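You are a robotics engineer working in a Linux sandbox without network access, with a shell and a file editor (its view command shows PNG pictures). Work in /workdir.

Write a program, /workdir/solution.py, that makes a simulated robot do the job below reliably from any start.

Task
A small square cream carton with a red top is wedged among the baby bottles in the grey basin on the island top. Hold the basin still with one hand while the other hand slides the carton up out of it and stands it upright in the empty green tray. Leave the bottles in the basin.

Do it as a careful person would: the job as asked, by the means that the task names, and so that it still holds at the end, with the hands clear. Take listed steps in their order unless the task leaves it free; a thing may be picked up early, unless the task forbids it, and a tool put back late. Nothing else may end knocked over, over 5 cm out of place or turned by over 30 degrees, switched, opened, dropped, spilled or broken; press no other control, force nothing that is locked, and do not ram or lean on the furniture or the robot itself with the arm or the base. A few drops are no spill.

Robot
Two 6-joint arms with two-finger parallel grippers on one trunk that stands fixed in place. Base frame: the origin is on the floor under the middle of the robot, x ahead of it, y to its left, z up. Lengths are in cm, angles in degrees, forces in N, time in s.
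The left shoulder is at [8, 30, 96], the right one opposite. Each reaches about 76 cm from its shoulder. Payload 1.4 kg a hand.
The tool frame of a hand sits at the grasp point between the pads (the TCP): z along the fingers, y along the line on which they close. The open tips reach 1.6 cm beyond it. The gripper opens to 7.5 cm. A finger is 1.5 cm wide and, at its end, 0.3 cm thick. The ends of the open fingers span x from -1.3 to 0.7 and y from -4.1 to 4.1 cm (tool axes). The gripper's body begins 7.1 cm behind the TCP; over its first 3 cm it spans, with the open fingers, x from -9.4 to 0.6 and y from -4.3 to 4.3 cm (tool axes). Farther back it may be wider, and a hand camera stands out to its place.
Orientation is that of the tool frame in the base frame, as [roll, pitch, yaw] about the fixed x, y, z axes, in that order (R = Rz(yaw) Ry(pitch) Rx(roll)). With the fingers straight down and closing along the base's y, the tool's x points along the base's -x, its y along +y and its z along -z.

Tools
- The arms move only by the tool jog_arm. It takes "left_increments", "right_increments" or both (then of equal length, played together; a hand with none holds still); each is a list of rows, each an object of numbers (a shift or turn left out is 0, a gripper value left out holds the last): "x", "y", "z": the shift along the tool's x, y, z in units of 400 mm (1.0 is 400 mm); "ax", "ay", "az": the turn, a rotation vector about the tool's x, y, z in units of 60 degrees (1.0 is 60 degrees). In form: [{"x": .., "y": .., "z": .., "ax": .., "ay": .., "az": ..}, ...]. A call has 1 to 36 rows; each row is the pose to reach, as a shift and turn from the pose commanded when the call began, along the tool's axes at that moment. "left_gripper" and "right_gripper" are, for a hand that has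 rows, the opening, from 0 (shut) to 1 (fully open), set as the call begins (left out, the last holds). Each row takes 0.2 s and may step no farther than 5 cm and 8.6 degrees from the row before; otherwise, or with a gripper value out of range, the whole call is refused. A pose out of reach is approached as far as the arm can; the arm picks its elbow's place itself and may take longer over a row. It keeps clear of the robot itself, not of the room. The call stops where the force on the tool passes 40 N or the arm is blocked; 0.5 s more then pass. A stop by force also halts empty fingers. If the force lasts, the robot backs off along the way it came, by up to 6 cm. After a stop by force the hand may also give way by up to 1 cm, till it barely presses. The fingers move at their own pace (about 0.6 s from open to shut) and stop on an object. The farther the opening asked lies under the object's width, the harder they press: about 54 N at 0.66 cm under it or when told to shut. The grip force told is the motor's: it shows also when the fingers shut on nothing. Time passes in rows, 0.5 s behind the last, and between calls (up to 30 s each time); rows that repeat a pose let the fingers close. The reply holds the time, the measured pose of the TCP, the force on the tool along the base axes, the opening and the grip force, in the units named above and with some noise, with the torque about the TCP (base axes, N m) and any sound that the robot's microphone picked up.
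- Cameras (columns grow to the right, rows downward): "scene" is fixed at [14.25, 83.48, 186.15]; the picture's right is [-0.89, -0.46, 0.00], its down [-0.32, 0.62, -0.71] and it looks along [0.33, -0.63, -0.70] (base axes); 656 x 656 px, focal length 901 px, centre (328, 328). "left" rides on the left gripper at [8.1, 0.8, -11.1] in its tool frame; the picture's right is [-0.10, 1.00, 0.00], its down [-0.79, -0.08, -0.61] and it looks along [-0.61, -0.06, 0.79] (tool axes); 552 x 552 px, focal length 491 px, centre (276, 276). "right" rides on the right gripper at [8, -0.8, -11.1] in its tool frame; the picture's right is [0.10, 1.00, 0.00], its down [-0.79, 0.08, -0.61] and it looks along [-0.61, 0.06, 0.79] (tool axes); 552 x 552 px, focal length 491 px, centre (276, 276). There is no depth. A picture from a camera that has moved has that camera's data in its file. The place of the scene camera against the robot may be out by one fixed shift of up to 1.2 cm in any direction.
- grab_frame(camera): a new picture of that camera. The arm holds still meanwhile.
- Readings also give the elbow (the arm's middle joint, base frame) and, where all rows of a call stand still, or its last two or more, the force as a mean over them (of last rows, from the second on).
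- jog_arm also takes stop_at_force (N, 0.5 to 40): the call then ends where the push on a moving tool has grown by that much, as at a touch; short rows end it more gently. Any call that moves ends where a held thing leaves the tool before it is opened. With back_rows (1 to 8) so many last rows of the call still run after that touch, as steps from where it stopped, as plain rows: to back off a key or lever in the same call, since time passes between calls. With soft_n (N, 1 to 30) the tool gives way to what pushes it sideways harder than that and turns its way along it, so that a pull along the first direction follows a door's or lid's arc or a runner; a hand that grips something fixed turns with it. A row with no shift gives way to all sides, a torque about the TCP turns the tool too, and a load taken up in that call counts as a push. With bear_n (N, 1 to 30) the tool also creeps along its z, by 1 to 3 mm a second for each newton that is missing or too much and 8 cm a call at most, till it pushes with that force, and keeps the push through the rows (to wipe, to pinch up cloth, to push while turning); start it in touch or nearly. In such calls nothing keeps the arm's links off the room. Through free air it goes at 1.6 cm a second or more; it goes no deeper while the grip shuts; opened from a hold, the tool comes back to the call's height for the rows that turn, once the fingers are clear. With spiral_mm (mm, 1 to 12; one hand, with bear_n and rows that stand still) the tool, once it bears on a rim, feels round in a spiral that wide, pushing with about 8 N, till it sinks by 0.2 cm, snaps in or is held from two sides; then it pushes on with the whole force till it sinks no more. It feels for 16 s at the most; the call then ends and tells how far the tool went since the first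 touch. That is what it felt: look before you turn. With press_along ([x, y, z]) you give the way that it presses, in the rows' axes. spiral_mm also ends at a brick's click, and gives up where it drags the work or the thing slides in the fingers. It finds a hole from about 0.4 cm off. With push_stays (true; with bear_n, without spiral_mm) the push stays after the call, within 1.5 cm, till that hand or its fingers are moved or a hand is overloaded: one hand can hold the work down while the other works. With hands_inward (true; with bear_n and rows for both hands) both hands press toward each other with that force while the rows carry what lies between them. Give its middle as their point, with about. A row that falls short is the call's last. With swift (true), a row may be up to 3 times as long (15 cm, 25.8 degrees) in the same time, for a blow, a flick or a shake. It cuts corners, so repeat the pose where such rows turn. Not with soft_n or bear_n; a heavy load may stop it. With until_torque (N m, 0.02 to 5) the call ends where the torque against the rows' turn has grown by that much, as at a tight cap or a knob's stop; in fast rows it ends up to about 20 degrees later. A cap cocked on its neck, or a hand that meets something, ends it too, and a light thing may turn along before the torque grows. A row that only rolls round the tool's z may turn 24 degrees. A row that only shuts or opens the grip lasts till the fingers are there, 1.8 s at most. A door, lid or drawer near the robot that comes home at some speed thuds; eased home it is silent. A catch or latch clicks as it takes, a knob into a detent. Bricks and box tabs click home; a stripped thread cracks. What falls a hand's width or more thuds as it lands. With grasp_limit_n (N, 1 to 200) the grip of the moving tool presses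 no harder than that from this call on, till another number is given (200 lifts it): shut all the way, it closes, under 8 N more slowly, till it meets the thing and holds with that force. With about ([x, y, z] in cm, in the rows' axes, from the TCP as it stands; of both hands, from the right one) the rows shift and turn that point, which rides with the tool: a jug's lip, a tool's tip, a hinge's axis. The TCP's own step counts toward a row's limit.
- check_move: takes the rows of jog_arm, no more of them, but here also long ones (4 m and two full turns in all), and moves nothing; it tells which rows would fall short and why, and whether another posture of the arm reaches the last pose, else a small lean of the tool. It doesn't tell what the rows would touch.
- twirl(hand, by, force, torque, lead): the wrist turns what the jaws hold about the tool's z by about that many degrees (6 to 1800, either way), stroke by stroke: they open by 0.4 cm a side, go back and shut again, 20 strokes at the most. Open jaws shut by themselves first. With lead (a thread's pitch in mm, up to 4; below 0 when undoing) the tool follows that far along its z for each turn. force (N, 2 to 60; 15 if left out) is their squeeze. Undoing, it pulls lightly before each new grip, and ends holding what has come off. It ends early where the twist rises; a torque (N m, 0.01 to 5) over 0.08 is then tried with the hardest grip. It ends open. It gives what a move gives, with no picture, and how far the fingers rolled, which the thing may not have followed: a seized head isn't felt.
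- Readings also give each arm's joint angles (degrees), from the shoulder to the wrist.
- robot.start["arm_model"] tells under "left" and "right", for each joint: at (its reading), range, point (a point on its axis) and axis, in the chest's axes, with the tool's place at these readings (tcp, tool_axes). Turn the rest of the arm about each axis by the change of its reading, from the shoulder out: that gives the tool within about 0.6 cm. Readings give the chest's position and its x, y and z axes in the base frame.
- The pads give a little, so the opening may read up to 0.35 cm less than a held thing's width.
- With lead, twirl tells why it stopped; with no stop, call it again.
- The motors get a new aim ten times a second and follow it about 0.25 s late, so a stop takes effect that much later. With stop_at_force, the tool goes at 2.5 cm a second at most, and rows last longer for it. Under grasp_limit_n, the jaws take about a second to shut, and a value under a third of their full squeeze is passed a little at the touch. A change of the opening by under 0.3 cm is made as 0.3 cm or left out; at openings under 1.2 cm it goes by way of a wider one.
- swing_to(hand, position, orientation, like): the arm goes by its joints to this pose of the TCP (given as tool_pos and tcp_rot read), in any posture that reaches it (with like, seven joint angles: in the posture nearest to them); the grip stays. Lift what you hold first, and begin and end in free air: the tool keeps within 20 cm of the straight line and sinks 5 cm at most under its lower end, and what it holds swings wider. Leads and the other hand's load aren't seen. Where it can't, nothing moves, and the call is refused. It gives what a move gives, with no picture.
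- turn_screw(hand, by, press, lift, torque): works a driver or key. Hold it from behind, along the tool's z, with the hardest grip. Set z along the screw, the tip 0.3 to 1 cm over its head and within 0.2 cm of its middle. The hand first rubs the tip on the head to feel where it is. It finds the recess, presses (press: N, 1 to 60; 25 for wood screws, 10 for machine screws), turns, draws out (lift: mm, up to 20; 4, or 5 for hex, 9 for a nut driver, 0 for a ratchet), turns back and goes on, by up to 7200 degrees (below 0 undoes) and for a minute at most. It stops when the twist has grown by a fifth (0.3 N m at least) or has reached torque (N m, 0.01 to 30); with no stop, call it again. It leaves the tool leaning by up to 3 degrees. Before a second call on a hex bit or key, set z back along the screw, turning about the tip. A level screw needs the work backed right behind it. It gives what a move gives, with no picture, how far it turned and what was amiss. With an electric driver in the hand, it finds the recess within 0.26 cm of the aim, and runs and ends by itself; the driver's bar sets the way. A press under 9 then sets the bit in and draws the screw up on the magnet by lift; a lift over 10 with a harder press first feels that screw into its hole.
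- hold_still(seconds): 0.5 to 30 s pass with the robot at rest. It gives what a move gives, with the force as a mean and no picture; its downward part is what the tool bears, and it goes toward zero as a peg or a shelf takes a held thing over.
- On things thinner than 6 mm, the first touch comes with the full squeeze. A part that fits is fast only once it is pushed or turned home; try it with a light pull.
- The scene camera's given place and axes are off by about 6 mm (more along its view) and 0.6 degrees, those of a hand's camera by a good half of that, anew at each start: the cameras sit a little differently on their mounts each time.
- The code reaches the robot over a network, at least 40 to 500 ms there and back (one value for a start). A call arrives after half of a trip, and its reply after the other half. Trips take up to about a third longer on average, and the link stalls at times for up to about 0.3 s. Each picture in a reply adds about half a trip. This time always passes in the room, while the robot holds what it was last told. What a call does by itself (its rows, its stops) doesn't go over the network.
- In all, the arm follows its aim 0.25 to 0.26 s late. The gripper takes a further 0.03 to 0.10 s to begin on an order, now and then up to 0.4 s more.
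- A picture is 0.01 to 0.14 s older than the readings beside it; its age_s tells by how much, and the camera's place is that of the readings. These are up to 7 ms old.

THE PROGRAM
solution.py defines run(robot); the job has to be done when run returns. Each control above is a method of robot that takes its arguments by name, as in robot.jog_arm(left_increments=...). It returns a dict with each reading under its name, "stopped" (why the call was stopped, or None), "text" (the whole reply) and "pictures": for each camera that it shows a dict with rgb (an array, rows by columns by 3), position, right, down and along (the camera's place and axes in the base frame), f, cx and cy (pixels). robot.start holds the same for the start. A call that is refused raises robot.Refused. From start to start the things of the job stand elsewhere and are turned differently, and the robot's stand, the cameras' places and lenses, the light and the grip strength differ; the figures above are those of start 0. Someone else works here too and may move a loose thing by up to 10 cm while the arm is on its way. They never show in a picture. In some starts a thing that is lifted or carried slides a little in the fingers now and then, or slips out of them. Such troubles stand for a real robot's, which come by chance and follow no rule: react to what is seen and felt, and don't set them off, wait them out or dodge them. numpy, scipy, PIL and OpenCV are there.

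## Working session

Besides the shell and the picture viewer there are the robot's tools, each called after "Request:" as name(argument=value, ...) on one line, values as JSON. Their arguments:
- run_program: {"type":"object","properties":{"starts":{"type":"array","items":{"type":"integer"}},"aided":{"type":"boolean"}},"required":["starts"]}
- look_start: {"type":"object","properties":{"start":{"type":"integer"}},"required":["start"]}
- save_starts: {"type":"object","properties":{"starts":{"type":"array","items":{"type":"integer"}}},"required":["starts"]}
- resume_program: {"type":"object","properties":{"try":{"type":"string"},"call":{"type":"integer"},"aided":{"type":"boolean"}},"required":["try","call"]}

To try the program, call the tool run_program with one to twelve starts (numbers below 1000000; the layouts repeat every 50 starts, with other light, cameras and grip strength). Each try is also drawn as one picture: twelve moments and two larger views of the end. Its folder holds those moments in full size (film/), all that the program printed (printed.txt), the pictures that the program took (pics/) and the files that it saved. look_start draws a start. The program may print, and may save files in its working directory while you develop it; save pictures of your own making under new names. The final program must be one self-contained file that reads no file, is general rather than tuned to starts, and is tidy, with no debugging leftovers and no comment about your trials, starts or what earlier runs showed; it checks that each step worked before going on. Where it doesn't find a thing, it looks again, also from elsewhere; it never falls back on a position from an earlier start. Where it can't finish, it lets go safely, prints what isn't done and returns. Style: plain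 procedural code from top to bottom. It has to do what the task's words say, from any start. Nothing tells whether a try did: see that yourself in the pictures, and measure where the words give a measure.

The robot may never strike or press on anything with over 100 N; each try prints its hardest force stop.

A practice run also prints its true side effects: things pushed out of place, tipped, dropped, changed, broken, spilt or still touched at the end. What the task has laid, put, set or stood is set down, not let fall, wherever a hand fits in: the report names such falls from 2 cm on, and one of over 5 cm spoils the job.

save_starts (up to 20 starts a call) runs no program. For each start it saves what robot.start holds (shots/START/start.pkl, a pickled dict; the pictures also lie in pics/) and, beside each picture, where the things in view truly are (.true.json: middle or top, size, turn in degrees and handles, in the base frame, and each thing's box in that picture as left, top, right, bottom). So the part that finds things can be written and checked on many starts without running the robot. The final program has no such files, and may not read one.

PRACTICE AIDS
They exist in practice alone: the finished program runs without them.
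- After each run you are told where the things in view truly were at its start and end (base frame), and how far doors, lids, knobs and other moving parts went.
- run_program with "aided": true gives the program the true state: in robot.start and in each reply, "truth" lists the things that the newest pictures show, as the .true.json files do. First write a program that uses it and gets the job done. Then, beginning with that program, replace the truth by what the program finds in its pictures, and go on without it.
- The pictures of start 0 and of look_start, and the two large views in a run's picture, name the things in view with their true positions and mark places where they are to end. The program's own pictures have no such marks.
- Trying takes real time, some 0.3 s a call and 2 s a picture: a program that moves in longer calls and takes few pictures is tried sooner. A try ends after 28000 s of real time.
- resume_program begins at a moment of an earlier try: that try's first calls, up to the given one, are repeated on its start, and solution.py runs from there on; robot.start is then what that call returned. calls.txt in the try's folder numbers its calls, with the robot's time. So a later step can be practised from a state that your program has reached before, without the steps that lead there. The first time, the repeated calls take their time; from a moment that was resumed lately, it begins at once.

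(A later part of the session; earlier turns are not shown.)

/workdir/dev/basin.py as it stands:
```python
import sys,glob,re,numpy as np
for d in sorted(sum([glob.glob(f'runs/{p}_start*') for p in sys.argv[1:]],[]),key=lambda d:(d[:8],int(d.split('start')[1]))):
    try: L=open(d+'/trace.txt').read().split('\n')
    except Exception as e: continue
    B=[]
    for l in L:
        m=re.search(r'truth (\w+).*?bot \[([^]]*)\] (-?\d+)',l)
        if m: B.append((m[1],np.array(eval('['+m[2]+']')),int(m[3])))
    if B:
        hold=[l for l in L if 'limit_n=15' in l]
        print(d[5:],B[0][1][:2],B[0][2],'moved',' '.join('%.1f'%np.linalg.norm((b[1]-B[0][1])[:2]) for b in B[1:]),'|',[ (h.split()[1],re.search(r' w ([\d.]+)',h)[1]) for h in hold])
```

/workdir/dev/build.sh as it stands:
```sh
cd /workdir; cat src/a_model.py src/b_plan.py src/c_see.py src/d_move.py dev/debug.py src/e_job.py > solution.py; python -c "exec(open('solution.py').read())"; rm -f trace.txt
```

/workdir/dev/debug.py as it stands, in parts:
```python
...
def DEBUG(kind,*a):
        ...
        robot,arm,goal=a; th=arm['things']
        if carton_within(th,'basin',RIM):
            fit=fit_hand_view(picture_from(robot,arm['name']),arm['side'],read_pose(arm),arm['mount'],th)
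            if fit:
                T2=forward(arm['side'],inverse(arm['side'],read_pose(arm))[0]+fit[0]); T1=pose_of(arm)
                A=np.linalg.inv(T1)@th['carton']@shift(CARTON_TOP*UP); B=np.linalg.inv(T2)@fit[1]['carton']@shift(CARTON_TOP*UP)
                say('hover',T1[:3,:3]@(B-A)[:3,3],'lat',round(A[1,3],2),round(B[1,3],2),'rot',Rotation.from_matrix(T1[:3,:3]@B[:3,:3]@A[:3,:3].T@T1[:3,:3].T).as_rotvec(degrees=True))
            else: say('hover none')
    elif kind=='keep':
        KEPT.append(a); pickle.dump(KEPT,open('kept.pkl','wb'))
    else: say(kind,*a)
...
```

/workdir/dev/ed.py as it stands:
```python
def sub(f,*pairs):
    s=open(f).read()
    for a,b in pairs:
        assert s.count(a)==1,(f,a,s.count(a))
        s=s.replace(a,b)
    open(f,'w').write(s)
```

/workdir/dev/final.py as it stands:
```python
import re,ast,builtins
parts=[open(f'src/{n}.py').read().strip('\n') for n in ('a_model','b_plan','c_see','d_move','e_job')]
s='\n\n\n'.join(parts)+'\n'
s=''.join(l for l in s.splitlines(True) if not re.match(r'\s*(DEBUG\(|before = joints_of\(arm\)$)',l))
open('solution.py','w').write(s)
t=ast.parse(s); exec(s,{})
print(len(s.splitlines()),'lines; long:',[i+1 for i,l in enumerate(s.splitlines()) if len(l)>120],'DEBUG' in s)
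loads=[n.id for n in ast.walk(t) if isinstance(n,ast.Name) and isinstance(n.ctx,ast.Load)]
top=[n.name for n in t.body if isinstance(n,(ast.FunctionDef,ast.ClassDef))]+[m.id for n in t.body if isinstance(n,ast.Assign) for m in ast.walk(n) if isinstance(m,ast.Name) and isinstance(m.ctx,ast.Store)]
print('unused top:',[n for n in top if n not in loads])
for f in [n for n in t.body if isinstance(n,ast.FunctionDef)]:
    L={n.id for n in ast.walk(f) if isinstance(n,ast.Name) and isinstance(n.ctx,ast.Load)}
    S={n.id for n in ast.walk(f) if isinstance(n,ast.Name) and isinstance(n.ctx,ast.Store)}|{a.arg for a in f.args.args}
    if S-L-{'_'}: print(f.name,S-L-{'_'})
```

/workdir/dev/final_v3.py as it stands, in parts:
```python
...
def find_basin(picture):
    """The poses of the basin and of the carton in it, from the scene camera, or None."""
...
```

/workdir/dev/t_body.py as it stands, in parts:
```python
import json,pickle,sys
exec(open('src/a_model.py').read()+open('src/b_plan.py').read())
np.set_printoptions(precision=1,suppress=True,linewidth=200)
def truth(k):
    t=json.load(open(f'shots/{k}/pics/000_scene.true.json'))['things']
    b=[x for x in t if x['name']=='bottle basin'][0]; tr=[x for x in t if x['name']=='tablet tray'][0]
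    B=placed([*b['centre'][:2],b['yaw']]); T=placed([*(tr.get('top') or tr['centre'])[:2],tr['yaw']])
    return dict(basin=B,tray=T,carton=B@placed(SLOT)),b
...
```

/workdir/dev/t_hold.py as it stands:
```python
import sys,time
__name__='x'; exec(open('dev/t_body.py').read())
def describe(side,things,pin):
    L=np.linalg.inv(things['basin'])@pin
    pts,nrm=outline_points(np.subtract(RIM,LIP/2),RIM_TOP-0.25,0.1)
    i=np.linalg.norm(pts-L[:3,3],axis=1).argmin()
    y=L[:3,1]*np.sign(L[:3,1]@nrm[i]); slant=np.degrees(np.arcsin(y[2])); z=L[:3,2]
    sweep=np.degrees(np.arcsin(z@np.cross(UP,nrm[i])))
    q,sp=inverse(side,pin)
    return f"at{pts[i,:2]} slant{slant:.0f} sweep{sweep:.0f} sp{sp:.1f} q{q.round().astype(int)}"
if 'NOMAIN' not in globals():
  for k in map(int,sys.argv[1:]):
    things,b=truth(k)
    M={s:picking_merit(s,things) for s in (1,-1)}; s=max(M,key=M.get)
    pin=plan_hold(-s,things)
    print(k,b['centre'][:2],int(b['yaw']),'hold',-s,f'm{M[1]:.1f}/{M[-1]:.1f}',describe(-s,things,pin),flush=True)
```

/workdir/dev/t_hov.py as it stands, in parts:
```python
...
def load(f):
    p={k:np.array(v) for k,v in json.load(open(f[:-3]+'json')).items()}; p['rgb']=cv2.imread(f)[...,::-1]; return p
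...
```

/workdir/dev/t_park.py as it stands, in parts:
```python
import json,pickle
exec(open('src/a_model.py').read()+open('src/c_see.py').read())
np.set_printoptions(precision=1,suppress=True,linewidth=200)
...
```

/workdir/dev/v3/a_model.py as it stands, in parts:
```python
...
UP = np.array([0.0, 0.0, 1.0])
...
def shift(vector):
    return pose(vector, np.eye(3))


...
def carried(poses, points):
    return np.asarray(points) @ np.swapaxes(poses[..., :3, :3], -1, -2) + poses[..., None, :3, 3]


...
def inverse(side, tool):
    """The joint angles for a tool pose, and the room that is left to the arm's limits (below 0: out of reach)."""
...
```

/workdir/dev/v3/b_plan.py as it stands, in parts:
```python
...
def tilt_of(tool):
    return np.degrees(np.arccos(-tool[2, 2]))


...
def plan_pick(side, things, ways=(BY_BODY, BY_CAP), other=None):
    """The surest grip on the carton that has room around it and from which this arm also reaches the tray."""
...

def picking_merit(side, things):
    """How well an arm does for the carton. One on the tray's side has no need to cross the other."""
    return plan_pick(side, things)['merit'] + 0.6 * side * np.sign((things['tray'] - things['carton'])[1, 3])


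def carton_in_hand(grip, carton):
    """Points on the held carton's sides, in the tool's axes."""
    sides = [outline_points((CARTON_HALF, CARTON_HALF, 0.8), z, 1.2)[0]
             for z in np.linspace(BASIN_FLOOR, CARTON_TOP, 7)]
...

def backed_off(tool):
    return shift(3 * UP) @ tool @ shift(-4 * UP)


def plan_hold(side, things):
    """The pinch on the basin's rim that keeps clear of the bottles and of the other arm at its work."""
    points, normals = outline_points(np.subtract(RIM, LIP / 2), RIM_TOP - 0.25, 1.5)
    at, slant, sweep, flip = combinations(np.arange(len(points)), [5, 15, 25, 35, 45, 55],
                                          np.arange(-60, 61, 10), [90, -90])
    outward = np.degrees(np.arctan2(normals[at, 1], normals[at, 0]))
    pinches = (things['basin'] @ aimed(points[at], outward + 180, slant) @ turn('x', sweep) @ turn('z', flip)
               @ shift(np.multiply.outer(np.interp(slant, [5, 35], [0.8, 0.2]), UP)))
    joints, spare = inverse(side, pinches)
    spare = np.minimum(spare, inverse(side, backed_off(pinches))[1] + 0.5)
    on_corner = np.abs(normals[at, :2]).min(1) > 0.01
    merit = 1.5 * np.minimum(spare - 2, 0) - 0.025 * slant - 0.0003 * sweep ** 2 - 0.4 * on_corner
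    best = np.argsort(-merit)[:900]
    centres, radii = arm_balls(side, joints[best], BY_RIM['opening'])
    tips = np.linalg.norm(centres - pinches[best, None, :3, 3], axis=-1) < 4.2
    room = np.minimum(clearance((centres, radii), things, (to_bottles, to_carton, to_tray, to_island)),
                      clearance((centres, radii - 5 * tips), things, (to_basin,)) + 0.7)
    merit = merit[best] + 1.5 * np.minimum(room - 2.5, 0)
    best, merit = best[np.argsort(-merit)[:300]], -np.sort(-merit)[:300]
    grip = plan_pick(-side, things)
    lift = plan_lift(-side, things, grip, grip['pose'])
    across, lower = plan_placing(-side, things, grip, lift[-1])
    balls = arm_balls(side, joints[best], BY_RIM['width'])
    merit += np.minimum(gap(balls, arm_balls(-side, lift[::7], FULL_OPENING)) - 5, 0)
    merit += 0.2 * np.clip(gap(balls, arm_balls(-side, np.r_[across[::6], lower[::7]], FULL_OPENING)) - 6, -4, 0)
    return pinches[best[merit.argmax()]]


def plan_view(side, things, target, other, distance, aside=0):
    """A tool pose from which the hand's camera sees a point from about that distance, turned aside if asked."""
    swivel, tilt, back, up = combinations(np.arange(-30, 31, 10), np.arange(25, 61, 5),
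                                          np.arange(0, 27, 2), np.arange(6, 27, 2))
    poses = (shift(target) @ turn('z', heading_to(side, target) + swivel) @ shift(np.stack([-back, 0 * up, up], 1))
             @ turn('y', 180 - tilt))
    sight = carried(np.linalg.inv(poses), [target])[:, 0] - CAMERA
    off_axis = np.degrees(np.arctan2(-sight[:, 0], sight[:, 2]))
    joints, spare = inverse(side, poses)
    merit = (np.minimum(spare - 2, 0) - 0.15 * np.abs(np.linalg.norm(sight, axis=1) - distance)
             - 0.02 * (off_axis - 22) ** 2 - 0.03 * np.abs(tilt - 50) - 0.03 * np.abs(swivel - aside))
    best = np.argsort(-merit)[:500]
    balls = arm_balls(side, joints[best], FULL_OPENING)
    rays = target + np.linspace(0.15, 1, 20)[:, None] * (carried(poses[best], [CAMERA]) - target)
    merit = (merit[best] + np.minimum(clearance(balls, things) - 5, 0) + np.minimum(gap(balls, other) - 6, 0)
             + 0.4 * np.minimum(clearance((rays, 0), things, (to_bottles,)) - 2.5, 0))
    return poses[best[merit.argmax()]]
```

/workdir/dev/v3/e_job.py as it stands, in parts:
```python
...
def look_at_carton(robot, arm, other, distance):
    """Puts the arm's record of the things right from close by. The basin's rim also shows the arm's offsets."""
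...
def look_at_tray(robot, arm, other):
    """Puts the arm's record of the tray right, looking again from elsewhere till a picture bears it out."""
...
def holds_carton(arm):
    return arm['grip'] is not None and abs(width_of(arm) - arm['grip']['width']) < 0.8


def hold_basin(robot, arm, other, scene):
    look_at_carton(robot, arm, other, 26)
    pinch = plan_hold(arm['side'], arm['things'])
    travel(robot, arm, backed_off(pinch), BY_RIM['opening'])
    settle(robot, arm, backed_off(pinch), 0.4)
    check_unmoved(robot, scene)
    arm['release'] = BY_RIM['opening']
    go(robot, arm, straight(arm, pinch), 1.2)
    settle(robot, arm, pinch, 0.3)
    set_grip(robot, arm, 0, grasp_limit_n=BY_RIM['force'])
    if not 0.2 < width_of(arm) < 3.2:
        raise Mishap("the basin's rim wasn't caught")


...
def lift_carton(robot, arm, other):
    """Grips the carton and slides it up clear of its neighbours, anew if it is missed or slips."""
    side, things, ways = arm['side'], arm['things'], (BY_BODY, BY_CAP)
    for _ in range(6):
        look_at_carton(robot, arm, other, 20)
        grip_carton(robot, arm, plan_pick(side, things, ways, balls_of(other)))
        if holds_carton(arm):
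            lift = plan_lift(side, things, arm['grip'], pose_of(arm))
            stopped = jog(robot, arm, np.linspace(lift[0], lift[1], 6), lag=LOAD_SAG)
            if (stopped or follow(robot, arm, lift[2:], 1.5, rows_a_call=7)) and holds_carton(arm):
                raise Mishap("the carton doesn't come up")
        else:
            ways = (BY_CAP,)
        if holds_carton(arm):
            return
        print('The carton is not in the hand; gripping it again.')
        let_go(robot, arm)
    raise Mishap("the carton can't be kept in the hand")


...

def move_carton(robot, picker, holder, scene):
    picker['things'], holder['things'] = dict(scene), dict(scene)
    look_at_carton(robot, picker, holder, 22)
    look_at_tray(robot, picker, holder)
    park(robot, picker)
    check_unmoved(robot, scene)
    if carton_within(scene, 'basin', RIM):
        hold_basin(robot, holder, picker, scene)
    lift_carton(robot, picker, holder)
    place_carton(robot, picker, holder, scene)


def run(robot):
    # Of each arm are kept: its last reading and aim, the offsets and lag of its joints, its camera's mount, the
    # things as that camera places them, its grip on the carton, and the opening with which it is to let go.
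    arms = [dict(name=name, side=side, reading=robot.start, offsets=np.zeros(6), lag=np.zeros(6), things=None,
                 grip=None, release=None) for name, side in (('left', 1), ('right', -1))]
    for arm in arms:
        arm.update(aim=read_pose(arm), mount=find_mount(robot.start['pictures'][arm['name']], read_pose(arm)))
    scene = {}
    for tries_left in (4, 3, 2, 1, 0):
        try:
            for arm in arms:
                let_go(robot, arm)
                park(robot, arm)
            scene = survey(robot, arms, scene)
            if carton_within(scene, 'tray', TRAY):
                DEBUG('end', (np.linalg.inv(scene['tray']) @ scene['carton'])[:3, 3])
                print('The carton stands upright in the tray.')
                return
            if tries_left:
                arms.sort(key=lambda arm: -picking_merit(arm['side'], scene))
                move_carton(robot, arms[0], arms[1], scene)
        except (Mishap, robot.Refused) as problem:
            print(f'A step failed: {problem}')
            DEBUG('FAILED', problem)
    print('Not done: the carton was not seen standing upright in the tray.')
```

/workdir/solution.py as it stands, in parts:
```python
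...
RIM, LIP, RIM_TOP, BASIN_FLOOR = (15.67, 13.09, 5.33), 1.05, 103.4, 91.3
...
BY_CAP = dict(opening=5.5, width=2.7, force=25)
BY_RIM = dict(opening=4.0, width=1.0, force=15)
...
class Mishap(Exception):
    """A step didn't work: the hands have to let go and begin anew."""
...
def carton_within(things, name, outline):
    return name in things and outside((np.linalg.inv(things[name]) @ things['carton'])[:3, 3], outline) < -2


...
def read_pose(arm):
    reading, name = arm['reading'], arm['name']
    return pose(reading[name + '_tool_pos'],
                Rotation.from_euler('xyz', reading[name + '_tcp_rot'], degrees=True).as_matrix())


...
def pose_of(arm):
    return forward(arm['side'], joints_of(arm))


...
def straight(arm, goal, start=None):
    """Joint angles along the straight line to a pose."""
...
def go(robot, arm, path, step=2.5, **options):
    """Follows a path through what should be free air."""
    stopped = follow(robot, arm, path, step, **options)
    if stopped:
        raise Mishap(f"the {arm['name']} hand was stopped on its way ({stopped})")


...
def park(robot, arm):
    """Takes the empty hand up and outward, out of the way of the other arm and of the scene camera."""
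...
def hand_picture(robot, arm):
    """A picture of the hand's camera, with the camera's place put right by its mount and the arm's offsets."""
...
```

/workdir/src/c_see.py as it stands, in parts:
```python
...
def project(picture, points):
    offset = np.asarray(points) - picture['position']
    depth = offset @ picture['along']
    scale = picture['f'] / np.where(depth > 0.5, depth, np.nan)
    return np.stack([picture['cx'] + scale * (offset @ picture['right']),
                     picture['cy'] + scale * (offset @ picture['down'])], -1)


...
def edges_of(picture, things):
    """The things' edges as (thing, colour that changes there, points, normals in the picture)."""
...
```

```bash
cd /workdir && export OMP_NUM_THREADS=1 && cat > dev/t_err.py <<'E'
import sys,json,pickle,numpy as np
src=open('dev/final_v3.py').read(); exec(src)
np.set_printoptions(precision=1,suppress=True,linewidth=200)
out={}
for k in map(int,sys.argv[2:]):
    st=pickle.load(open(f'shots/{k}/start.pkl','rb'))
    t=json.load(open(f'shots/{k}/pics/000_scene.true.json'))['things']
    b=[x for x in t if x['name']=='bottle basin'][0]
    f=find_basin(st['pictures']['scene'])
    if f: out[k]=f['basin'][:2,3]-b['centre'][:2]
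pickle.dump(out,open(sys.argv[1],'wb'))
E
(python dev/t_err.py /tmp/e1.pkl $(seq 0 44) &) ; python dev/t_err.py /tmp/e2.pkl $(seq 45 89); sleep 10; python - <<'E'
import pickle,numpy as np
np.set_printoptions(precision=1,suppress=True,linewidth=200)
o=pickle.load(open('/tmp/e1.pkl','rb'))|pickle.load(open('/tmp/e2.pkl','rb'))
E=np.array(list(o.values())); n=np.linalg.norm(E,axis=1)
print(len(E),'mean',E.mean(0),'sd',E.std(0),'norm pct',np.percentile(n,[50,75,90,97,100]))
print({k:v.round(1).tolist() for k,v in o.items() if np.linalg.norm(v)>3})
E
```

```text
90 mean [-0.   0.4] sd [1.  1.4] norm pct [1.2 2.1 2.7 3.7 4.6]
{7: [2.0, 3.0], 17: [-1.2, 3.5], 45: [-2.5, 3.0], 48: [-0.7, 4.5], 76: [-1.6, 3.0], 84: [1.7, 2.7]}
```

```bash
cd /workdir && export OMP_NUM_THREADS=1 && cp -r src dev/v3src && python - <<'E'
import sys; sys.path.insert(0,'dev')
from ed import sub
sub('src/b_plan.py',
("""def backed_off(tool):
    return shift(3 * UP) @ tool @ shift(-4 * UP)
""","""def backed_off(tool):
    \"\"\"The tool drawn back and up within the plane between its fingers, so that neither crosses what they straddle.\"\"\"
    return tool @ shift(3 * tool[..., 2, :3] * [1, 0, 1] - 4 * UP)
"""),
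("""    \"\"\"The pinch on the basin's rim that keeps clear of the bottles and of the other arm at its work.\"\"\"""",
 """    \"\"\"The pinch on the basin's rim that keeps clear of the bottles and of the other arm at work, and its merit.\"\"\""""),
("    return pinches[best[merit.argmax()]]\n","    return pinches[best[merit.argmax()]], merit.max()\n"))
E
sed -i 's/pin=plan_hold(-s,things)/pin=plan_hold(-s,things)[0]/' dev/t_hold.py dev/t_plan2.py
cat > dev/t_role.py <<'E'
NOMAIN=1; exec(open('dev/t_hold.py').read())
for k in map(int,sys.argv[1:]):
    things,b=truth(k); o=[k,b['centre'][:2],int(b['yaw'])]
    for s in (1,-1):
        t0=time.time(); g=plan_pick(s,things); pin,m=plan_hold(-s,things)
        o.append(f"| pick{s:+d} m{picking_merit(s,things):.1f} d{g['depth']} t{tilt_of(g['pose']):.0f} sp{inverse(s,g['pose'])[1]:.1f} hold m{m:.1f} "+' '.join(describe(-s,things,pin).split(' slant')[1].split()[:3])+f' {time.time()-t0:.1f}s')
    print(*o,flush=True)
E
python dev/t_role.py 44 48 7 13 0 14 33 42 5 29 6 10 49 12 38 35
```

```text
44 [57.5, 11.5] 180 | pick+1 m1.0 d2.5 t60 sp12.6 hold m-2.4 -55 sweep20 sp3.0 3.2s | pick-1 m1.4 d2.5 t60 sp5.3 hold m-0.6 -15 sweep-30 sp4.8 2.9s
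48 [57.5, 11.6] 180 | pick+1 m1.0 d2.5 t60 sp12.7 hold m-2.4 -55 sweep20 sp2.9 3.1s | pick-1 m1.4 d2.5 t60 sp5.3 hold m-0.6 -15 sweep-30 sp8.5 2.6s
7 [57.5, 10.1] 180 | pick+1 m1.0 d2.5 t60 sp11.8 hold m-2.4 -55 sweep20 sp3.2 2.5s | pick-1 m1.5 d2.5 t60 sp6.3 hold m-0.6 -15 sweep-30 sp7.3 2.6s
13 [57.5, 12.5] 180 | pick+1 m1.0 d2.5 t60 sp13.2 hold m-2.4 -55 sweep20 sp2.8 2.5s | pick-1 m1.3 d2.5 t60 sp4.6 hold m-0.6 -15 sweep-30 sp8.5 2.4s
0 [72.5, 24.5] 180 | pick+1 m0.5 d2.5 t60 sp7.2 hold m-7.3 -55 sweep52 sp2.6 2.5s | pick-1 m-17.3 d0 t85 sp-1.6 hold m-1.1 -15 sweep-50 sp3.4 2.6s
14 [72.5, 18.9] 180 | pick+1 m-0.3 d2.0 t72 sp8.9 hold m-6.7 -55 sweep50 sp2.4 2.5s | pick-1 m-1.8 d0 t82 sp0.9 hold m-1.1 -15 sweep-50 sp3.0 2.6s
33 [72.5, 18.1] 180 | pick+1 m-0.1 d2.0 t72 sp8.6 hold m-6.7 -55 sweep60 sp2.1 2.5s | pick-1 m-1.0 d0 t82 sp1.4 hold m-1.1 -15 sweep-50 sp3.1 2.4s
42 [72.5, 23.6] 180 | pick+1 m0.5 d2.5 t60 sp7.0 hold m-6.8 -55 sweep60 sp2.0 2.4s | pick-1 m-16.0 d0 t85 sp-1.1 hold m-1.1 -15 sweep-50 sp3.6 2.4s
5 [47.6, -5.4] -45 | pick+1 m-2.0 d0 t72 sp7.2 hold m-0.5 -15 sweep20 sp6.3 2.5s | pick-1 m-7.9 d0 t72 sp6.8 hold m-0.6 -25 sweep-0 sp6.9 2.6s
29 [54.7, 22.2] -135 | pick+1 m-0.9 d0 t78 sp5.4 hold m-5.9 -55 sweep60 sp2.3 2.5s | pick-1 m1.4 d2.5 t60 sp3.9 hold m-0.5 -15 sweep-20 sp6.9 2.5s
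6 [62.7, 18.6] -135 | pick+1 m-7.1 d0 t85 sp5.2 hold m-7.3 -35 sweep61 sp4.4 2.6s | pick-1 m0.7 d2.0 t65 sp1.6 hold m-0.5 -15 sweep-20 sp6.0 2.7s
10 [42.9, 17.2] -135 | pick+1 m-1.5 d0 t80 sp2.3 hold m-4.9 -35 sweep50 sp4.7 3.0s | pick-1 m2.3 d2.5 t60 sp13.6 hold m-0.5 -15 sweep-20 sp5.6 3.1s
49 [46.5, -12.0] 0 | pick+1 m0.5 d0 t78 sp9.6 hold m-0.4 -5 sweep-30 sp6.6 3.0s | pick-1 m-6.9 d0 t70 sp14.7 hold m-1.8 -25 sweep-0 sp6.9 3.0s
12 [57.5, -12.2] 0 | pick+1 m-2.0 d0 t78 sp0.9 hold m-0.5 -15 sweep-20 sp6.0 2.5s | pick-1 m-10.4 d0 t70 sp6.2 hold m-1.9 -25 sweep-11 sp3.5 2.3s
38 [57.5, -10.9] 0 | pick+1 m-1.2 d0 t78 sp1.2 hold m-0.5 -15 sweep-20 sp5.7 2.7s | pick-1 m-4.5 d0 t72 sp6.6 hold m-1.9 -25 sweep11 sp5.4 2.6s
35 [57.5, -4.7] 0 | pick+1 m-0.7 d0 t75 sp2.4 hold m-0.6 -15 sweep-30 sp4.6 2.4s | pick-1 m-8.2 d0 t70 sp3.4 hold m-1.8 -5 sweep-40 sp5.8 2.3s
```

```bash
cd /workdir && python - <<'E'
import glob,re,numpy as np
for d in sorted(glob.glob('runs/01[3-8]_start*')+glob.glob('runs/021*')):
    try: L=[l for l in open(d+'/trace.txt').read().split('\n')]
    except: continue
    for i,l in enumerate(L):
        if 'limit_n=15' in l:
            j=i-1; seq=[]
            while L[j].startswith('t') and ' at [' in L[j] and 'gripper' not in L[j]:
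                seq.append(np.linalg.norm([float(x) for x in re.search(r'err \[([^]]*)\]',L[j])[1].replace('-',' -').split()])); j-=1
            print(d[5:].replace('_start','/'),'/'.join('%.1f'%s for s in seq[::-1]),end='  ')
E
```

```text
013/18 0.3  013/19 0.1  013/20 0.1  013/22 0.3  013/23 0.5/0.2  013/24 0.6/0.2  013/25 0.2  013/26 0.3/0.1  013/27 0.3  013/28 0.5/0.5/0.1  013/29 0.4/0.2  013/30 0.5/0.1  014/24 0.4/0.2  014/25 0.3  014/29 0.4/0.2  014/9 0.2  015/0 0.4/0.3/1.1/0.8  015/13 0.7/0.3/0.1  015/14 0.5/0.0  015/24 0.4/0.4/0.1  015/24 0.5/0.1  015/25 0.2  015/6 0.5/0.2  015/7 0.7/0.3/0.2  015/8 0.1  016/19 0.5/0.4/0.2  016/24 0.6/0.2  016/29 0.4/0.1  016/34 0.1  016/6 0.6/0.3/0.0  016/7 1.1/0.3/0.6/0.1  016/9 0.1  017/51 0.5/0.0  017/51 0.6/0.1  017/51 0.4/0.0  017/51 0.7/0.1  017/52 0.1  017/53 0.4/0.3  017/53 0.3/0.1  017/60 0.1  017/60 0.2  017/61 0.1  017/65 0.5/0.1  017/65 0.2  017/72 0.2  018/100 0.3/0.1  018/105 0.6/0.2  018/112 0.4/0.2  018/123 0.2  018/131 0.2  018/133 0.7/0.4/0.2  018/135 0.3  018/138 0.7/0.2  018/51 0.4/0.2  018/52 0.3  021/44 1.4/0.3/0.6/0.5  021/48 2.9/2.5/2.8/2.4  021/48 2.8/2.4/2.1/0.2  021/48 2.7/2.3/2.0/2.0  021/48 0.4/0.6/0.4/0.1  
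```

```bash
cd /workdir && cat dev/mkforce.py dev/force.py | head -70
```

```text
import sys,json
T={}
for a in sys.argv[1:]:
    k,t=a.split(':'); b=[x for x in json.load(open(f'shots/{int(k)%50}/pics/000_scene.true.json'))['things'] if x['name']=='bottle basin' and 'centre' in x][0]['centre']
    T[tuple(b[:2])]=t; print(k,t,b)
open('solution.py','a').write(f'\nTESTS={T}\n'+open('dev/force.py').read())

_run=run
def run(robot):
    global picture_from,set_down,place_carton
    b=[t for t in robot.start['truth'] if t['name']=='bottle basin' and 'centre' in t][0]['centre']
    test=TESTS.get(tuple(b[:2])); print('TEST',test)
    pf,sd,pc=picture_from,set_down,place_carton; n=[0]
    if test=='blank':
        def picture_from(robot,camera):
            p=pf(robot,camera)
            return dict(p,rgb=0*p['rgb']) if camera=='scene' else p
    if test=='back':
        def set_down(robot,arm,path):
            n[0]+=1
            if n[0]==1: raise Mishap('forced')
            return sd(robot,arm,path)
    if test in('moved','rim','outside'):
        def place_carton(robot,arm,other,scene):
            n[0]+=1; th=arm['things']
            if n[0]==1:
                if test=='moved':
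                    th['tray']=shift([-4,-6,0])@th['tray']; scene['tray']=shift([-4,-6,0])@scene['tray']
                if test=='rim': th['tray']=th['tray']@shift([0,6,0])
                if test=='outside': th['tray']=shift([15,6,0])@th['tray']
            return pc(robot,arm,other,scene)
    _run(robot)
```

```bash
cd /workdir && export OMP_NUM_THREADS=1 && python - <<'E'
import sys; sys.path.insert(0,'dev')
from ed import sub
sub('src/b_plan.py',
('''def picking_merit(side, things):
    """How well an arm does for the carton. One on the tray's side has no need to cross the other."""
    return plan_pick(side, things)['merit'] + 0.6 * side * np.sign((things['tray'] - things['carton'])[1, 3])


''',''),
('''def plan_view(''','''def picking_merit(side, things):
    """How well the job goes if this arm takes the carton. One on the tray's side has no need to cross the other."""
    holding = max(plan_hold(-side, things)[1], -2.5) if carton_within(things, 'basin', RIM) else 0
    return (plan_pick(side, things)['merit'] + 0.5 * holding
            + 0.6 * side * np.sign((things['tray'] - things['carton'])[1, 3]))


def plan_view('''))
sub('src/e_job.py',
("    pinch = plan_hold(arm['side'], arm['things'])\n","    pinch = plan_hold(arm['side'], arm['things'])[0]\n"),
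("""    arm['release'] = BY_RIM['opening']
    go(robot, arm, straight(arm, pinch), 1.2)
""","""    DEBUG('rim', robot, arm, pinch)
    arm['release'] = BY_RIM['opening']
    go(robot, arm, straight(arm, pinch), 1.2)
    if np.linalg.norm((pose_of(arm) - pinch)[:3, 3]) > 1.8:
        raise Mishap("the fingers didn't get around the basin's rim")
"""),
('''def move_carton(robot, picker, holder, scene):
    picker['things'], holder['things'] = dict(scene), dict(scene)
    look_at_carton(robot, picker, holder, 22)
    look_at_tray(robot, picker, holder)
''','''def choose_hands(robot, arms, scene):
    """The arm for the carton and the one for the basin, judged anew after a close look at both things."""
    picker, holder = sorted(arms, key=lambda arm: -picking_merit(arm['side'], scene))
    picker['things'] = dict(scene)
    look_at_carton(robot, picker, holder, 22)
    holder['things'] = dict(picker['things'])
    if picking_merit(holder['side'], holder['things']) > picking_merit(picker['side'], picker['things']):
        park(robot, picker)
        picker, holder = holder, picker
        look_at_carton(robot, picker, holder, 22)
    return picker, holder


def move_carton(robot, arms, scene):
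    picker, holder = choose_hands(robot, arms, scene)
    look_at_tray(robot, picker, holder)
'''),
("""                arms.sort(key=lambda arm: -picking_merit(arm['side'], scene))
                move_carton(robot, arms[0], arms[1], scene)
""","""                move_carton(robot, arms, scene)
"""))
sub('dev/debug.py',
("    elif kind=='keep':","""    elif kind=='rim':
        robot,arm,pinch=a; p=hand_picture(robot,arm)
        RIMS.append(dict(picture=p,things=dict(arm['things']),pinch=pinch,tool=pose_of(arm),side=arm['side'],mount=arm['mount'],offsets=arm['offsets'],read=read_pose(arm))); pickle.dump(RIMS,open('rims.pkl','wb'))
    elif kind=='keep':"""),
("KEPT=[]","KEPT=[]\nRIMS=[]"))
E
cat > dev/force_role.py <<'E'

_pm=picking_merit
def picking_merit(side,things):
    x=things['basin'][0,3]; y=things['basin'][1,3]
    if x>67 and y<21.5+1.5*0: return -side      # far family, nearer ones: right picks
    if 53<x<62 and abs(things['basin'][1,0])<0.3 and things['basin'][0,0]<0: return side   # left picks, right holds
    return _pm(side,things)
E
sh dev/build.sh; cat dev/force_role.py >> solution.py; python -c "exec(open('solution.py').read())"; rm -f trace.txt
```

```text
(no output)
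```

Request:
run_program(starts=[44,48,7,14,33,42], aided=true)

```text
start 44: the program ran to its end; ended at 124 s after 53 calls; force stops 0; side effects: none; picture: runs/023_start44/film.png
truly, at the start (base frame, cm): bottle basin middle [57.5, 11.5, 97.1], turned 180.0 degrees; light cream carton middle [49.5, 7.0, 97.9], turned 90.0 degrees; tablet tray top [43.3, -15.4, 90.9], turned 143.0 degrees; baby bottle middle [49.0, 15.5, 100.0], turned -150.0 degrees; lid middle [49.5, 7.0, 104.4], turned 90.0 degrees; baby bottle middle [58.7, 17.3, 98.8], turned 150.0 degrees; bottle teat ring middle [54.7, 11.2, 94.0], turned 90.0 degrees; collapsible tub middle [57.5, 11.5, 93.0], turned 180.0 degrees; bottle cover middle [60.7, 11.1, 93.6], turned 90.0 degrees; bottle teat ring middle [56.3, 5.3, 94.0], turned 90.0 degrees; bottle teat ring middle [66.1, 16.7, 108.8], turned 90.0 degrees; baby bottle middle [66.1, 16.7, 99.4], turned 90.0 degrees; tablet tray middle [43.3, -15.4, 93.0], turned 143.0 degrees; baby bottle middle [64.1, 5.9, 96.8], turned -90.0 degrees
truly, at the end (base frame, cm): bottle basin middle [57.6, 12.0, 97.1], turned -180.0 degrees; light cream carton middle [44.1, -16.6, 97.5], turned 39.0 degrees; lid middle [44.1, -16.6, 104.0], turned 39.0 degrees; baby bottle middle [49.1, 15.9, 100.0], turned -150.0 degrees; tablet tray middle [43.4, -15.6, 93.0], turned 143.0 degrees
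The carton is not in the hand; gripping it again.
The carton stands upright in the tray.

start 48: the program ran to its end; ended at 109 s after 45 calls; force stops 0; side effects: none; picture: runs/023_start48/film.png
truly, at the start (base frame, cm): bottle basin middle [57.5, 11.6, 97.1], turned 180.0 degrees; light cream carton middle [49.5, 7.1, 97.9], turned 90.0 degrees; tablet tray top [39.9, -23.0, 90.9], turned 72.0 degrees; baby bottle middle [49.0, 15.6, 100.0], turned -150.0 degrees; lid middle [49.5, 7.1, 104.4], turned 90.0 degrees; tablet tray middle [39.9, -23.0, 93.0], turned 72.0 degrees; baby bottle middle [58.7, 17.4, 98.8], turned 150.0 degrees; bottle teat ring middle [54.7, 11.3, 94.0], turned 90.0 degrees; collapsible tub middle [57.5, 11.6, 93.0], turned 180.0 degrees; bottle cover middle [60.7, 11.2, 93.6], turned 90.0 degrees; bottle teat ring middle [66.1, 16.8, 108.8], turned 90.0 degrees; baby bottle middle [66.1, 16.8, 99.4], turned 90.0 degrees; baby bottle middle [64.1, 6.0, 96.8], turned -90.0 degrees
truly, at the end (base frame, cm): bottle basin middle [57.6, 12.3, 97.1], turned -180.0 degrees; light cream carton middle [42.2, -21.9, 97.5], turned 33.0 degrees; tablet tray top [40.0, -23.1, 90.9], turned 71.0 degrees; lid middle [42.2, -21.9, 104.0], turned 33.0 degrees; tablet tray middle [40.0, -23.1, 93.0], turned 71.0 degrees; baby bottle middle [49.0, 16.1, 100.0], turned -150.0 degrees
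The carton stands upright in the tray.

start 7: the program ran to its end; ended at 95 s after 42 calls; force stops 0; side effects: none; picture: runs/023_start7/film.png
truly, at the start (base frame, cm): bottle basin middle [57.5, 10.1, 97.1], turned 180.0 degrees; light cream carton middle [49.5, 5.6, 97.9], turned 90.0 degrees; tablet tray top [40.1, -20.9, 90.9], turned 175.0 degrees; baby bottle middle [49.0, 14.1, 100.0], turned -150.0 degrees; lid middle [49.5, 5.6, 104.4], turned 90.0 degrees; baby bottle middle [58.7, 15.9, 98.8], turned 150.0 degrees; tablet tray middle [40.1, -20.9, 93.0], turned 175.0 degrees; bottle teat ring middle [54.7, 9.8, 94.0], turned 90.0 degrees; collapsible tub middle [57.5, 10.1, 93.0], turned 180.0 degrees; bottle cover middle [60.7, 9.7, 93.6], turned 90.0 degrees; bottle teat ring middle [66.1, 15.3, 108.8], turned 90.0 degrees; baby bottle middle [66.1, 15.3, 99.4], turned 90.0 degrees; baby bottle middle [64.1, 4.5, 96.8], turned -90.0 degrees
truly, at the end (base frame, cm): bottle basin middle [57.5, 10.4, 97.1], turned -180.0 degrees; light cream carton middle [41.2, -22.8, 97.5], turned 34.0 degrees; lid middle [41.2, -22.8, 104.0], turned 34.0 degrees; tablet tray middle [40.2, -21.0, 93.0], turned 176.0 degrees; baby bottle middle [49.0, 14.3, 100.0], turned -150.0 degrees
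The carton stands upright in the tray.

start 14: the program ran to its end; ended at 94 s after 46 calls; force stops 0; side effects: none; picture: runs/023_start14/film.png
truly, at the start (base frame, cm): bottle basin middle [72.5, 18.9, 97.1], turned 180.0 degrees; light cream carton middle [64.5, 14.4, 97.9], turned 90.0 degrees; tablet tray top [61.4, -16.8, 90.9], turned -46.0 degrees; tablet tray middle [61.4, -16.8, 93.0], turned -46.0 degrees; baby bottle middle [64.0, 22.9, 100.0], turned -150.0 degrees; bottle teat ring middle [69.7, 18.6, 94.0], turned 90.0 degrees; lid middle [64.5, 14.4, 104.4], turned 90.0 degrees; collapsible tub middle [72.5, 18.9, 93.0], turned 180.0 degrees; baby bottle middle [73.7, 24.7, 98.8], turned 150.0 degrees; bottle teat ring middle [71.3, 12.7, 94.0], turned 90.0 degrees; bottle cover middle [75.7, 18.5, 93.6], turned 90.0 degrees; baby bottle middle [81.1, 24.1, 99.4], turned 90.0 degrees; baby bottle middle [79.1, 13.3, 96.8], turned -90.0 degrees
truly, at the end (base frame, cm): bottle basin middle [72.5, 19.0, 97.1], turned 180.0 degrees; light cream carton middle [61.8, -16.5, 97.5], turned 65.0 degrees; tablet tray top [61.4, -16.8, 90.9], turned -46.0 degrees
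The carton stands upright in the tray.

start 33: the program ran to its end; ended at 101 s after 45 calls; force stops 0; side effects: none; picture: runs/023_start33/film.png
truly, at the start (base frame, cm): bottle basin middle [72.5, 18.1, 97.1], turned 180.0 degrees; light cream carton middle [64.5, 13.6, 97.9], turned 90.0 degrees; tablet tray top [55.0, -16.5, 90.9], turned -133.0 degrees; baby bottle middle [64.0, 22.1, 100.0], turned -150.0 degrees; tablet tray middle [55.0, -16.5, 93.0], turned -133.0 degrees; bottle teat ring middle [69.7, 17.8, 94.0], turned 90.0 degrees; lid middle [64.5, 13.6, 104.4], turned 90.0 degrees; collapsible tub middle [72.5, 18.1, 93.0], turned 180.0 degrees; baby bottle middle [73.7, 23.9, 98.8], turned 150.0 degrees; bottle cover middle [75.7, 17.7, 93.6], turned 90.0 degrees; baby bottle middle [81.1, 23.3, 99.4], turned 90.0 degrees; baby bottle middle [79.1, 12.5, 96.8], turned -90.0 degrees
truly, at the end (base frame, cm): bottle basin middle [72.6, 18.1, 97.1], turned -180.0 degrees; light cream carton middle [53.4, -18.3, 97.5], turned 95.0 degrees; tablet tray top [55.0, -16.5, 90.9], turned -133.0 degrees; lid middle [53.4, -18.3, 104.0], turned 95.0 degrees
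The carton stands upright in the tray.

start 42: the program ran to its end; ended at 137 s after 59 calls; force stops 0; side effects: none; picture: runs/023_start42/film.png
truly, at the start (base frame, cm): bottle basin middle [72.5, 23.6, 97.1], turned 180.0 degrees; light cream carton middle [64.5, 19.1, 97.9], turned 90.0 degrees; tablet tray top [55.5, -13.3, 90.9], turned 118.0 degrees; tablet tray middle [55.5, -13.3, 93.0], turned 118.0 degrees; baby bottle middle [64.0, 27.6, 100.0], turned -150.0 degrees; bottle teat ring middle [69.7, 23.3, 94.0], turned 90.0 degrees; lid middle [64.5, 19.1, 104.4], turned 90.0 degrees; collapsible tub middle [72.5, 23.6, 93.0], turned 180.0 degrees; bottle teat ring middle [71.3, 17.4, 94.0], turned 90.0 degrees; baby bottle middle [73.7, 29.4, 98.8], turned 150.0 degrees; bottle cover middle [75.7, 23.2, 93.6], turned 90.0 degrees; baby bottle middle [79.1, 18.0, 96.8], turned -90.0 degrees; baby bottle middle [81.1, 28.8, 99.4], turned 90.0 degrees
truly, at the end (base frame, cm): bottle basin middle [72.5, 23.6, 97.1], turned -180.0 degrees; light cream carton middle [55.7, -13.5, 97.5], turned 60.0 degrees; tablet tray top [55.5, -13.3, 90.9], turned 118.0 degrees
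The carton is not in the hand; gripping it again.
The carton stands upright in the tray.
```

```bash
cd /workdir && export OMP_NUM_THREADS=1 && ls -d runs/02[2-3]*; python dev/basin.py 023; python dev/sum.py 023; cat > dev/t_rim.py <<'E'
import sys,glob,pickle,numpy as np,cv2
exec(open('src/a_model.py').read()+open('src/b_plan.py').read()+open('src/c_see.py').read())
def DEBUG(*a): pass
np.set_printoptions(precision=1,suppress=True,linewidth=200)
ims=[]
for d in sorted(sum([glob.glob(f'runs/{p}') for p in sys.argv[1:]],[])):
    for r in pickle.load(open(d+'/rims.pkl','rb'))[:1]:
        p=r['picture']; im=p['rgb'].copy(); th=r['things']
        for name,_,P,_ in edges_of(p,th):
            for u,v in project(p,carried(th[name],P)):
                if np.isfinite(u) and abs(u)<2000 and abs(v)<2000: cv2.circle(im,(int(u),int(v)),2,(0,255,0),-1)
        im=np.ascontiguousarray(im[::-1,::-1]); cv2.putText(im,d[9:],(10,30),0,1,(255,255,255),2)
        ims.append(cv2.resize(im,(420,420)))
while len(ims)%3: ims.append(0*ims[0])
cv2.imwrite('/tmp/rims.png',np.vstack([np.hstack(ims[i:i+3]) for i in range(0,len(ims),3)])[...,::-1])
E
python dev/t_rim.py '023_start*'
```

```text
runs/023_start14
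runs/023_start33
runs/023_start42
runs/023_start44
runs/023_start48
runs/023_start7
023_start7 [57.5 10.1] 180 moved 0.0 0.0 0.0 0.0 0.0 0.0 0.3 0.3 0.3 0.3 | [('r', '2.0')]
023_start14 [72.5 18.9] 180 moved 0.0 0.0 0.0 0.0 0.0 0.0 0.1 0.1 0.1 0.1 | [('l', '1.1')]
023_start33 [72.5 18.1] 180 moved 0.0 0.0 0.0 0.0 0.0 0.0 0.0 0.0 0.0 0.1 | [('l', '1.06')]
023_start42 [72.5 23.6] 180 moved 0.0 0.0 0.0 0.0 0.0 0.0 0.0 0.0 0.0 0.0 0.0 | [('r', '1.56')]
023_start44 [57.5 11.5] 180 moved 0.0 0.0 0.0 0.0 0.0 0.0 0.5 0.5 0.5 0.5 0.5 | [('r', '1.82')]
023_start48 [57.5 11.6] 180 moved 0.0 0.0 0.0 0.0 0.0 0.0 0.6 0.7 0.7 0.7 | [('r', '1.71')]
023/7 tr1.0 w2.0 touch 0.39 w5.28 down 0.41 end [-1.15 1.9 -0.03] | shares 0.84 0.79 beyond 0.16 basin 0.0 0.0
023/14 tr0.3 w1.1 touch -0.29 w2.63 down -0.24 end [ 0.12 -0.42 -0.36] | shares 0.84 0.79 beyond 0.06 basin 0.0 -
023/33 tr0.9 w1.06 touch -0.18 w2.66 down -0.17 end [-2.42 -0.48 -0.33] | shares 0.85 0.8 beyond 0.02 basin 0.0 0.0
023/42 tr0.6 w1.56 touch -0.53 w2.57 touch -0.54 w2.61 down 0.01 end [-0.02 -0. -0.36] | shares 0.71 0.8 beyond 0.07 basin 0.0 0.0
023/44 tr0.9 w1.82 touch 0.28 w5.34 touch 0.36 w5.3 down 0.88 end [-1.34 0.42 -0.14] | shares 0.78 0.82 beyond 0.05 basin 0.0 0.0
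023/48 tr1.5 w1.71 touch 0.96 w5.31 down 0.31 end [ 1.63 -2.16 0.24] | shares 0.79 0.79 beyond 0.16 basin 0.0 0.2
```

View /tmp/rims.png

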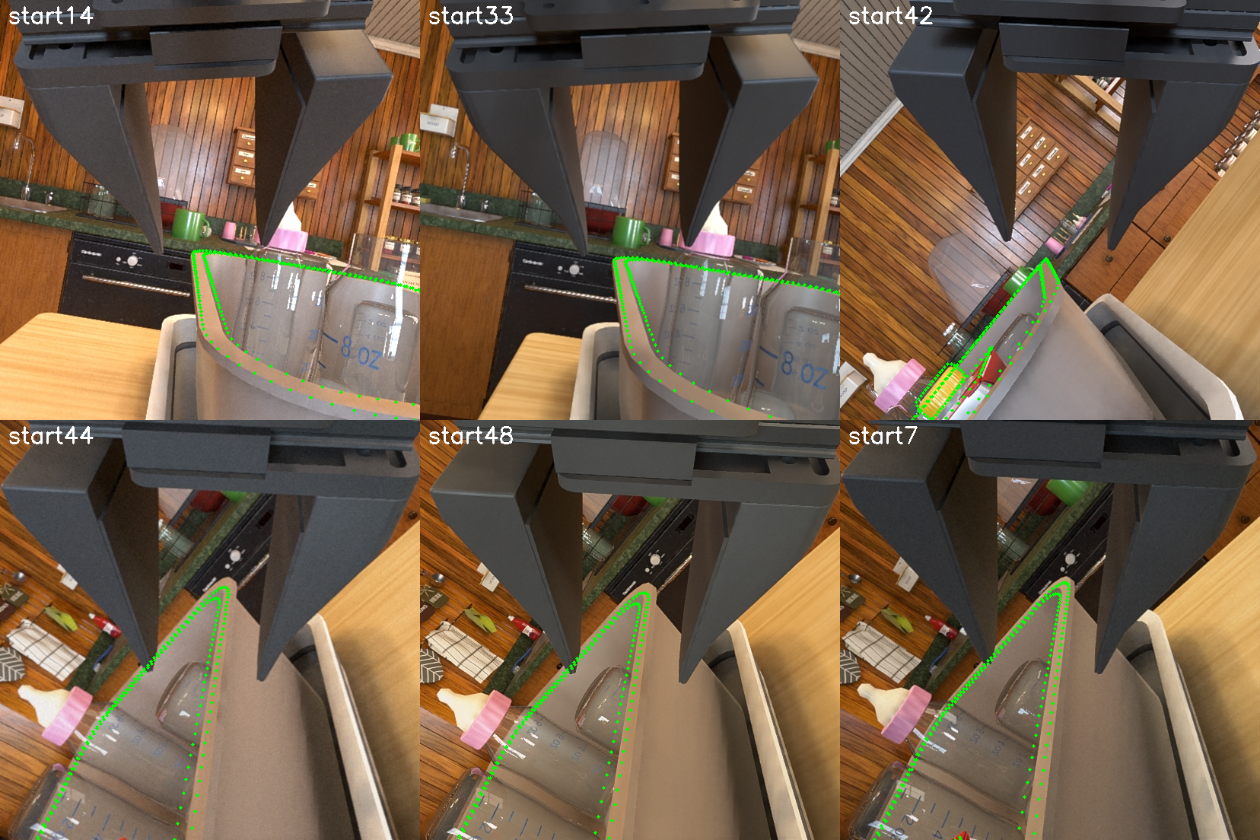

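```bash
cd /workdir && export OMP_NUM_THREADS=1 && python - <<'E'
import sys; sys.path.insert(0,'dev')
from ed import sub
sub('src/e_job.py',
("""                raise Mishap("the carton doesn't come up")
        else:
            ways = (BY_CAP,)
        if holds_carton(arm):
            return
        print('The carton is not in the hand; gripping it again.')
""","""                raise Mishap("the carton doesn't come up")
            if holds_carton(arm):
                return
            print('The carton slipped out of the fingers; gripping it again.')
        else:
            print('The grip missed the carton; gripping it again.')
            ways = (BY_CAP,)
"""))
E
python dev/final.py; cp solution.py dev/final_v4.py; diff dev/final_v3.py solution.py
```

```text
1049 lines; long: [] False
unused top: ['run']
to_island {'things'}
287,291d286
< def picking_merit(side, things):
<     """How well an arm does for the carton. One on the tray's side has no need to cross the other."""
<     return plan_pick(side, things)['merit'] + 0.6 * side * np.sign((things['tray'] - things['carton'])[1, 3])
< 
< 
348c343,344
<     return shift(3 * UP) @ tool @ shift(-4 * UP)
---
>     """The tool drawn back and up within the plane between its fingers, so that neither crosses what they straddle."""
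>     return tool @ shift(3 * tool[..., 2, :3] * [1, 0, 1] - 4 * UP)
352c348
<     """The pinch on the basin's rim that keeps clear of the bottles and of the other arm at its work."""
---
>     """The pinch on the basin's rim that keeps clear of the bottles and of the other arm at work, and its merit."""
376c372,379
<     return pinches[best[merit.argmax()]]
---
>     return pinches[best[merit.argmax()]], merit.max()
> 
> 
> def picking_merit(side, things):
>     """How well the job goes if this arm takes the carton. One on the tray's side has no need to cross the other."""
>     holding = max(plan_hold(-side, things)[1], -2.5) if carton_within(things, 'basin', RIM) else 0
>     return (plan_pick(side, things)['merit'] + 0.5 * holding
>             + 0.6 * side * np.sign((things['tray'] - things['carton'])[1, 3]))
887c890
<     pinch = plan_hold(arm['side'], arm['things'])
---
>     pinch = plan_hold(arm['side'], arm['things'])[0]
892a896,897
>     if np.linalg.norm((pose_of(arm) - pinch)[:3, 3]) > 1.8:
>         raise Mishap("the fingers didn't get around the basin's rim")
930a936,938
>             if holds_carton(arm):
>                 return
>             print('The carton slipped out of the fingers; gripping it again.')
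931a940
>             print('The grip missed the carton; gripping it again.')
933,935d941
<         if holds_carton(arm):
<             return
<         print('The carton is not in the hand; gripping it again.')
998,999c1004,1007
< def move_carton(robot, picker, holder, scene):
<     picker['things'], holder['things'] = dict(scene), dict(scene)
---
> def choose_hands(robot, arms, scene):
>     """The arm for the carton and the one for the basin, judged anew after a close look at both things."""
>     picker, holder = sorted(arms, key=lambda arm: -picking_merit(arm['side'], scene))
>     picker['things'] = dict(scene)
1000a1009,1018
>     holder['things'] = dict(picker['things'])
>     if picking_merit(holder['side'], holder['things']) > picking_merit(picker['side'], picker['things']):
>         park(robot, picker)
>         picker, holder = holder, picker
>         look_at_carton(robot, picker, holder, 22)
>     return picker, holder
> 
> 
> def move_carton(robot, arms, scene):
>     picker, holder = choose_hands(robot, arms, scene)
1028,1029c1046
<                 arms.sort(key=lambda arm: -picking_merit(arm['side'], scene))
<                 move_carton(robot, arms[0], arms[1], scene)
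---
>                 move_carton(robot, arms, scene)
```

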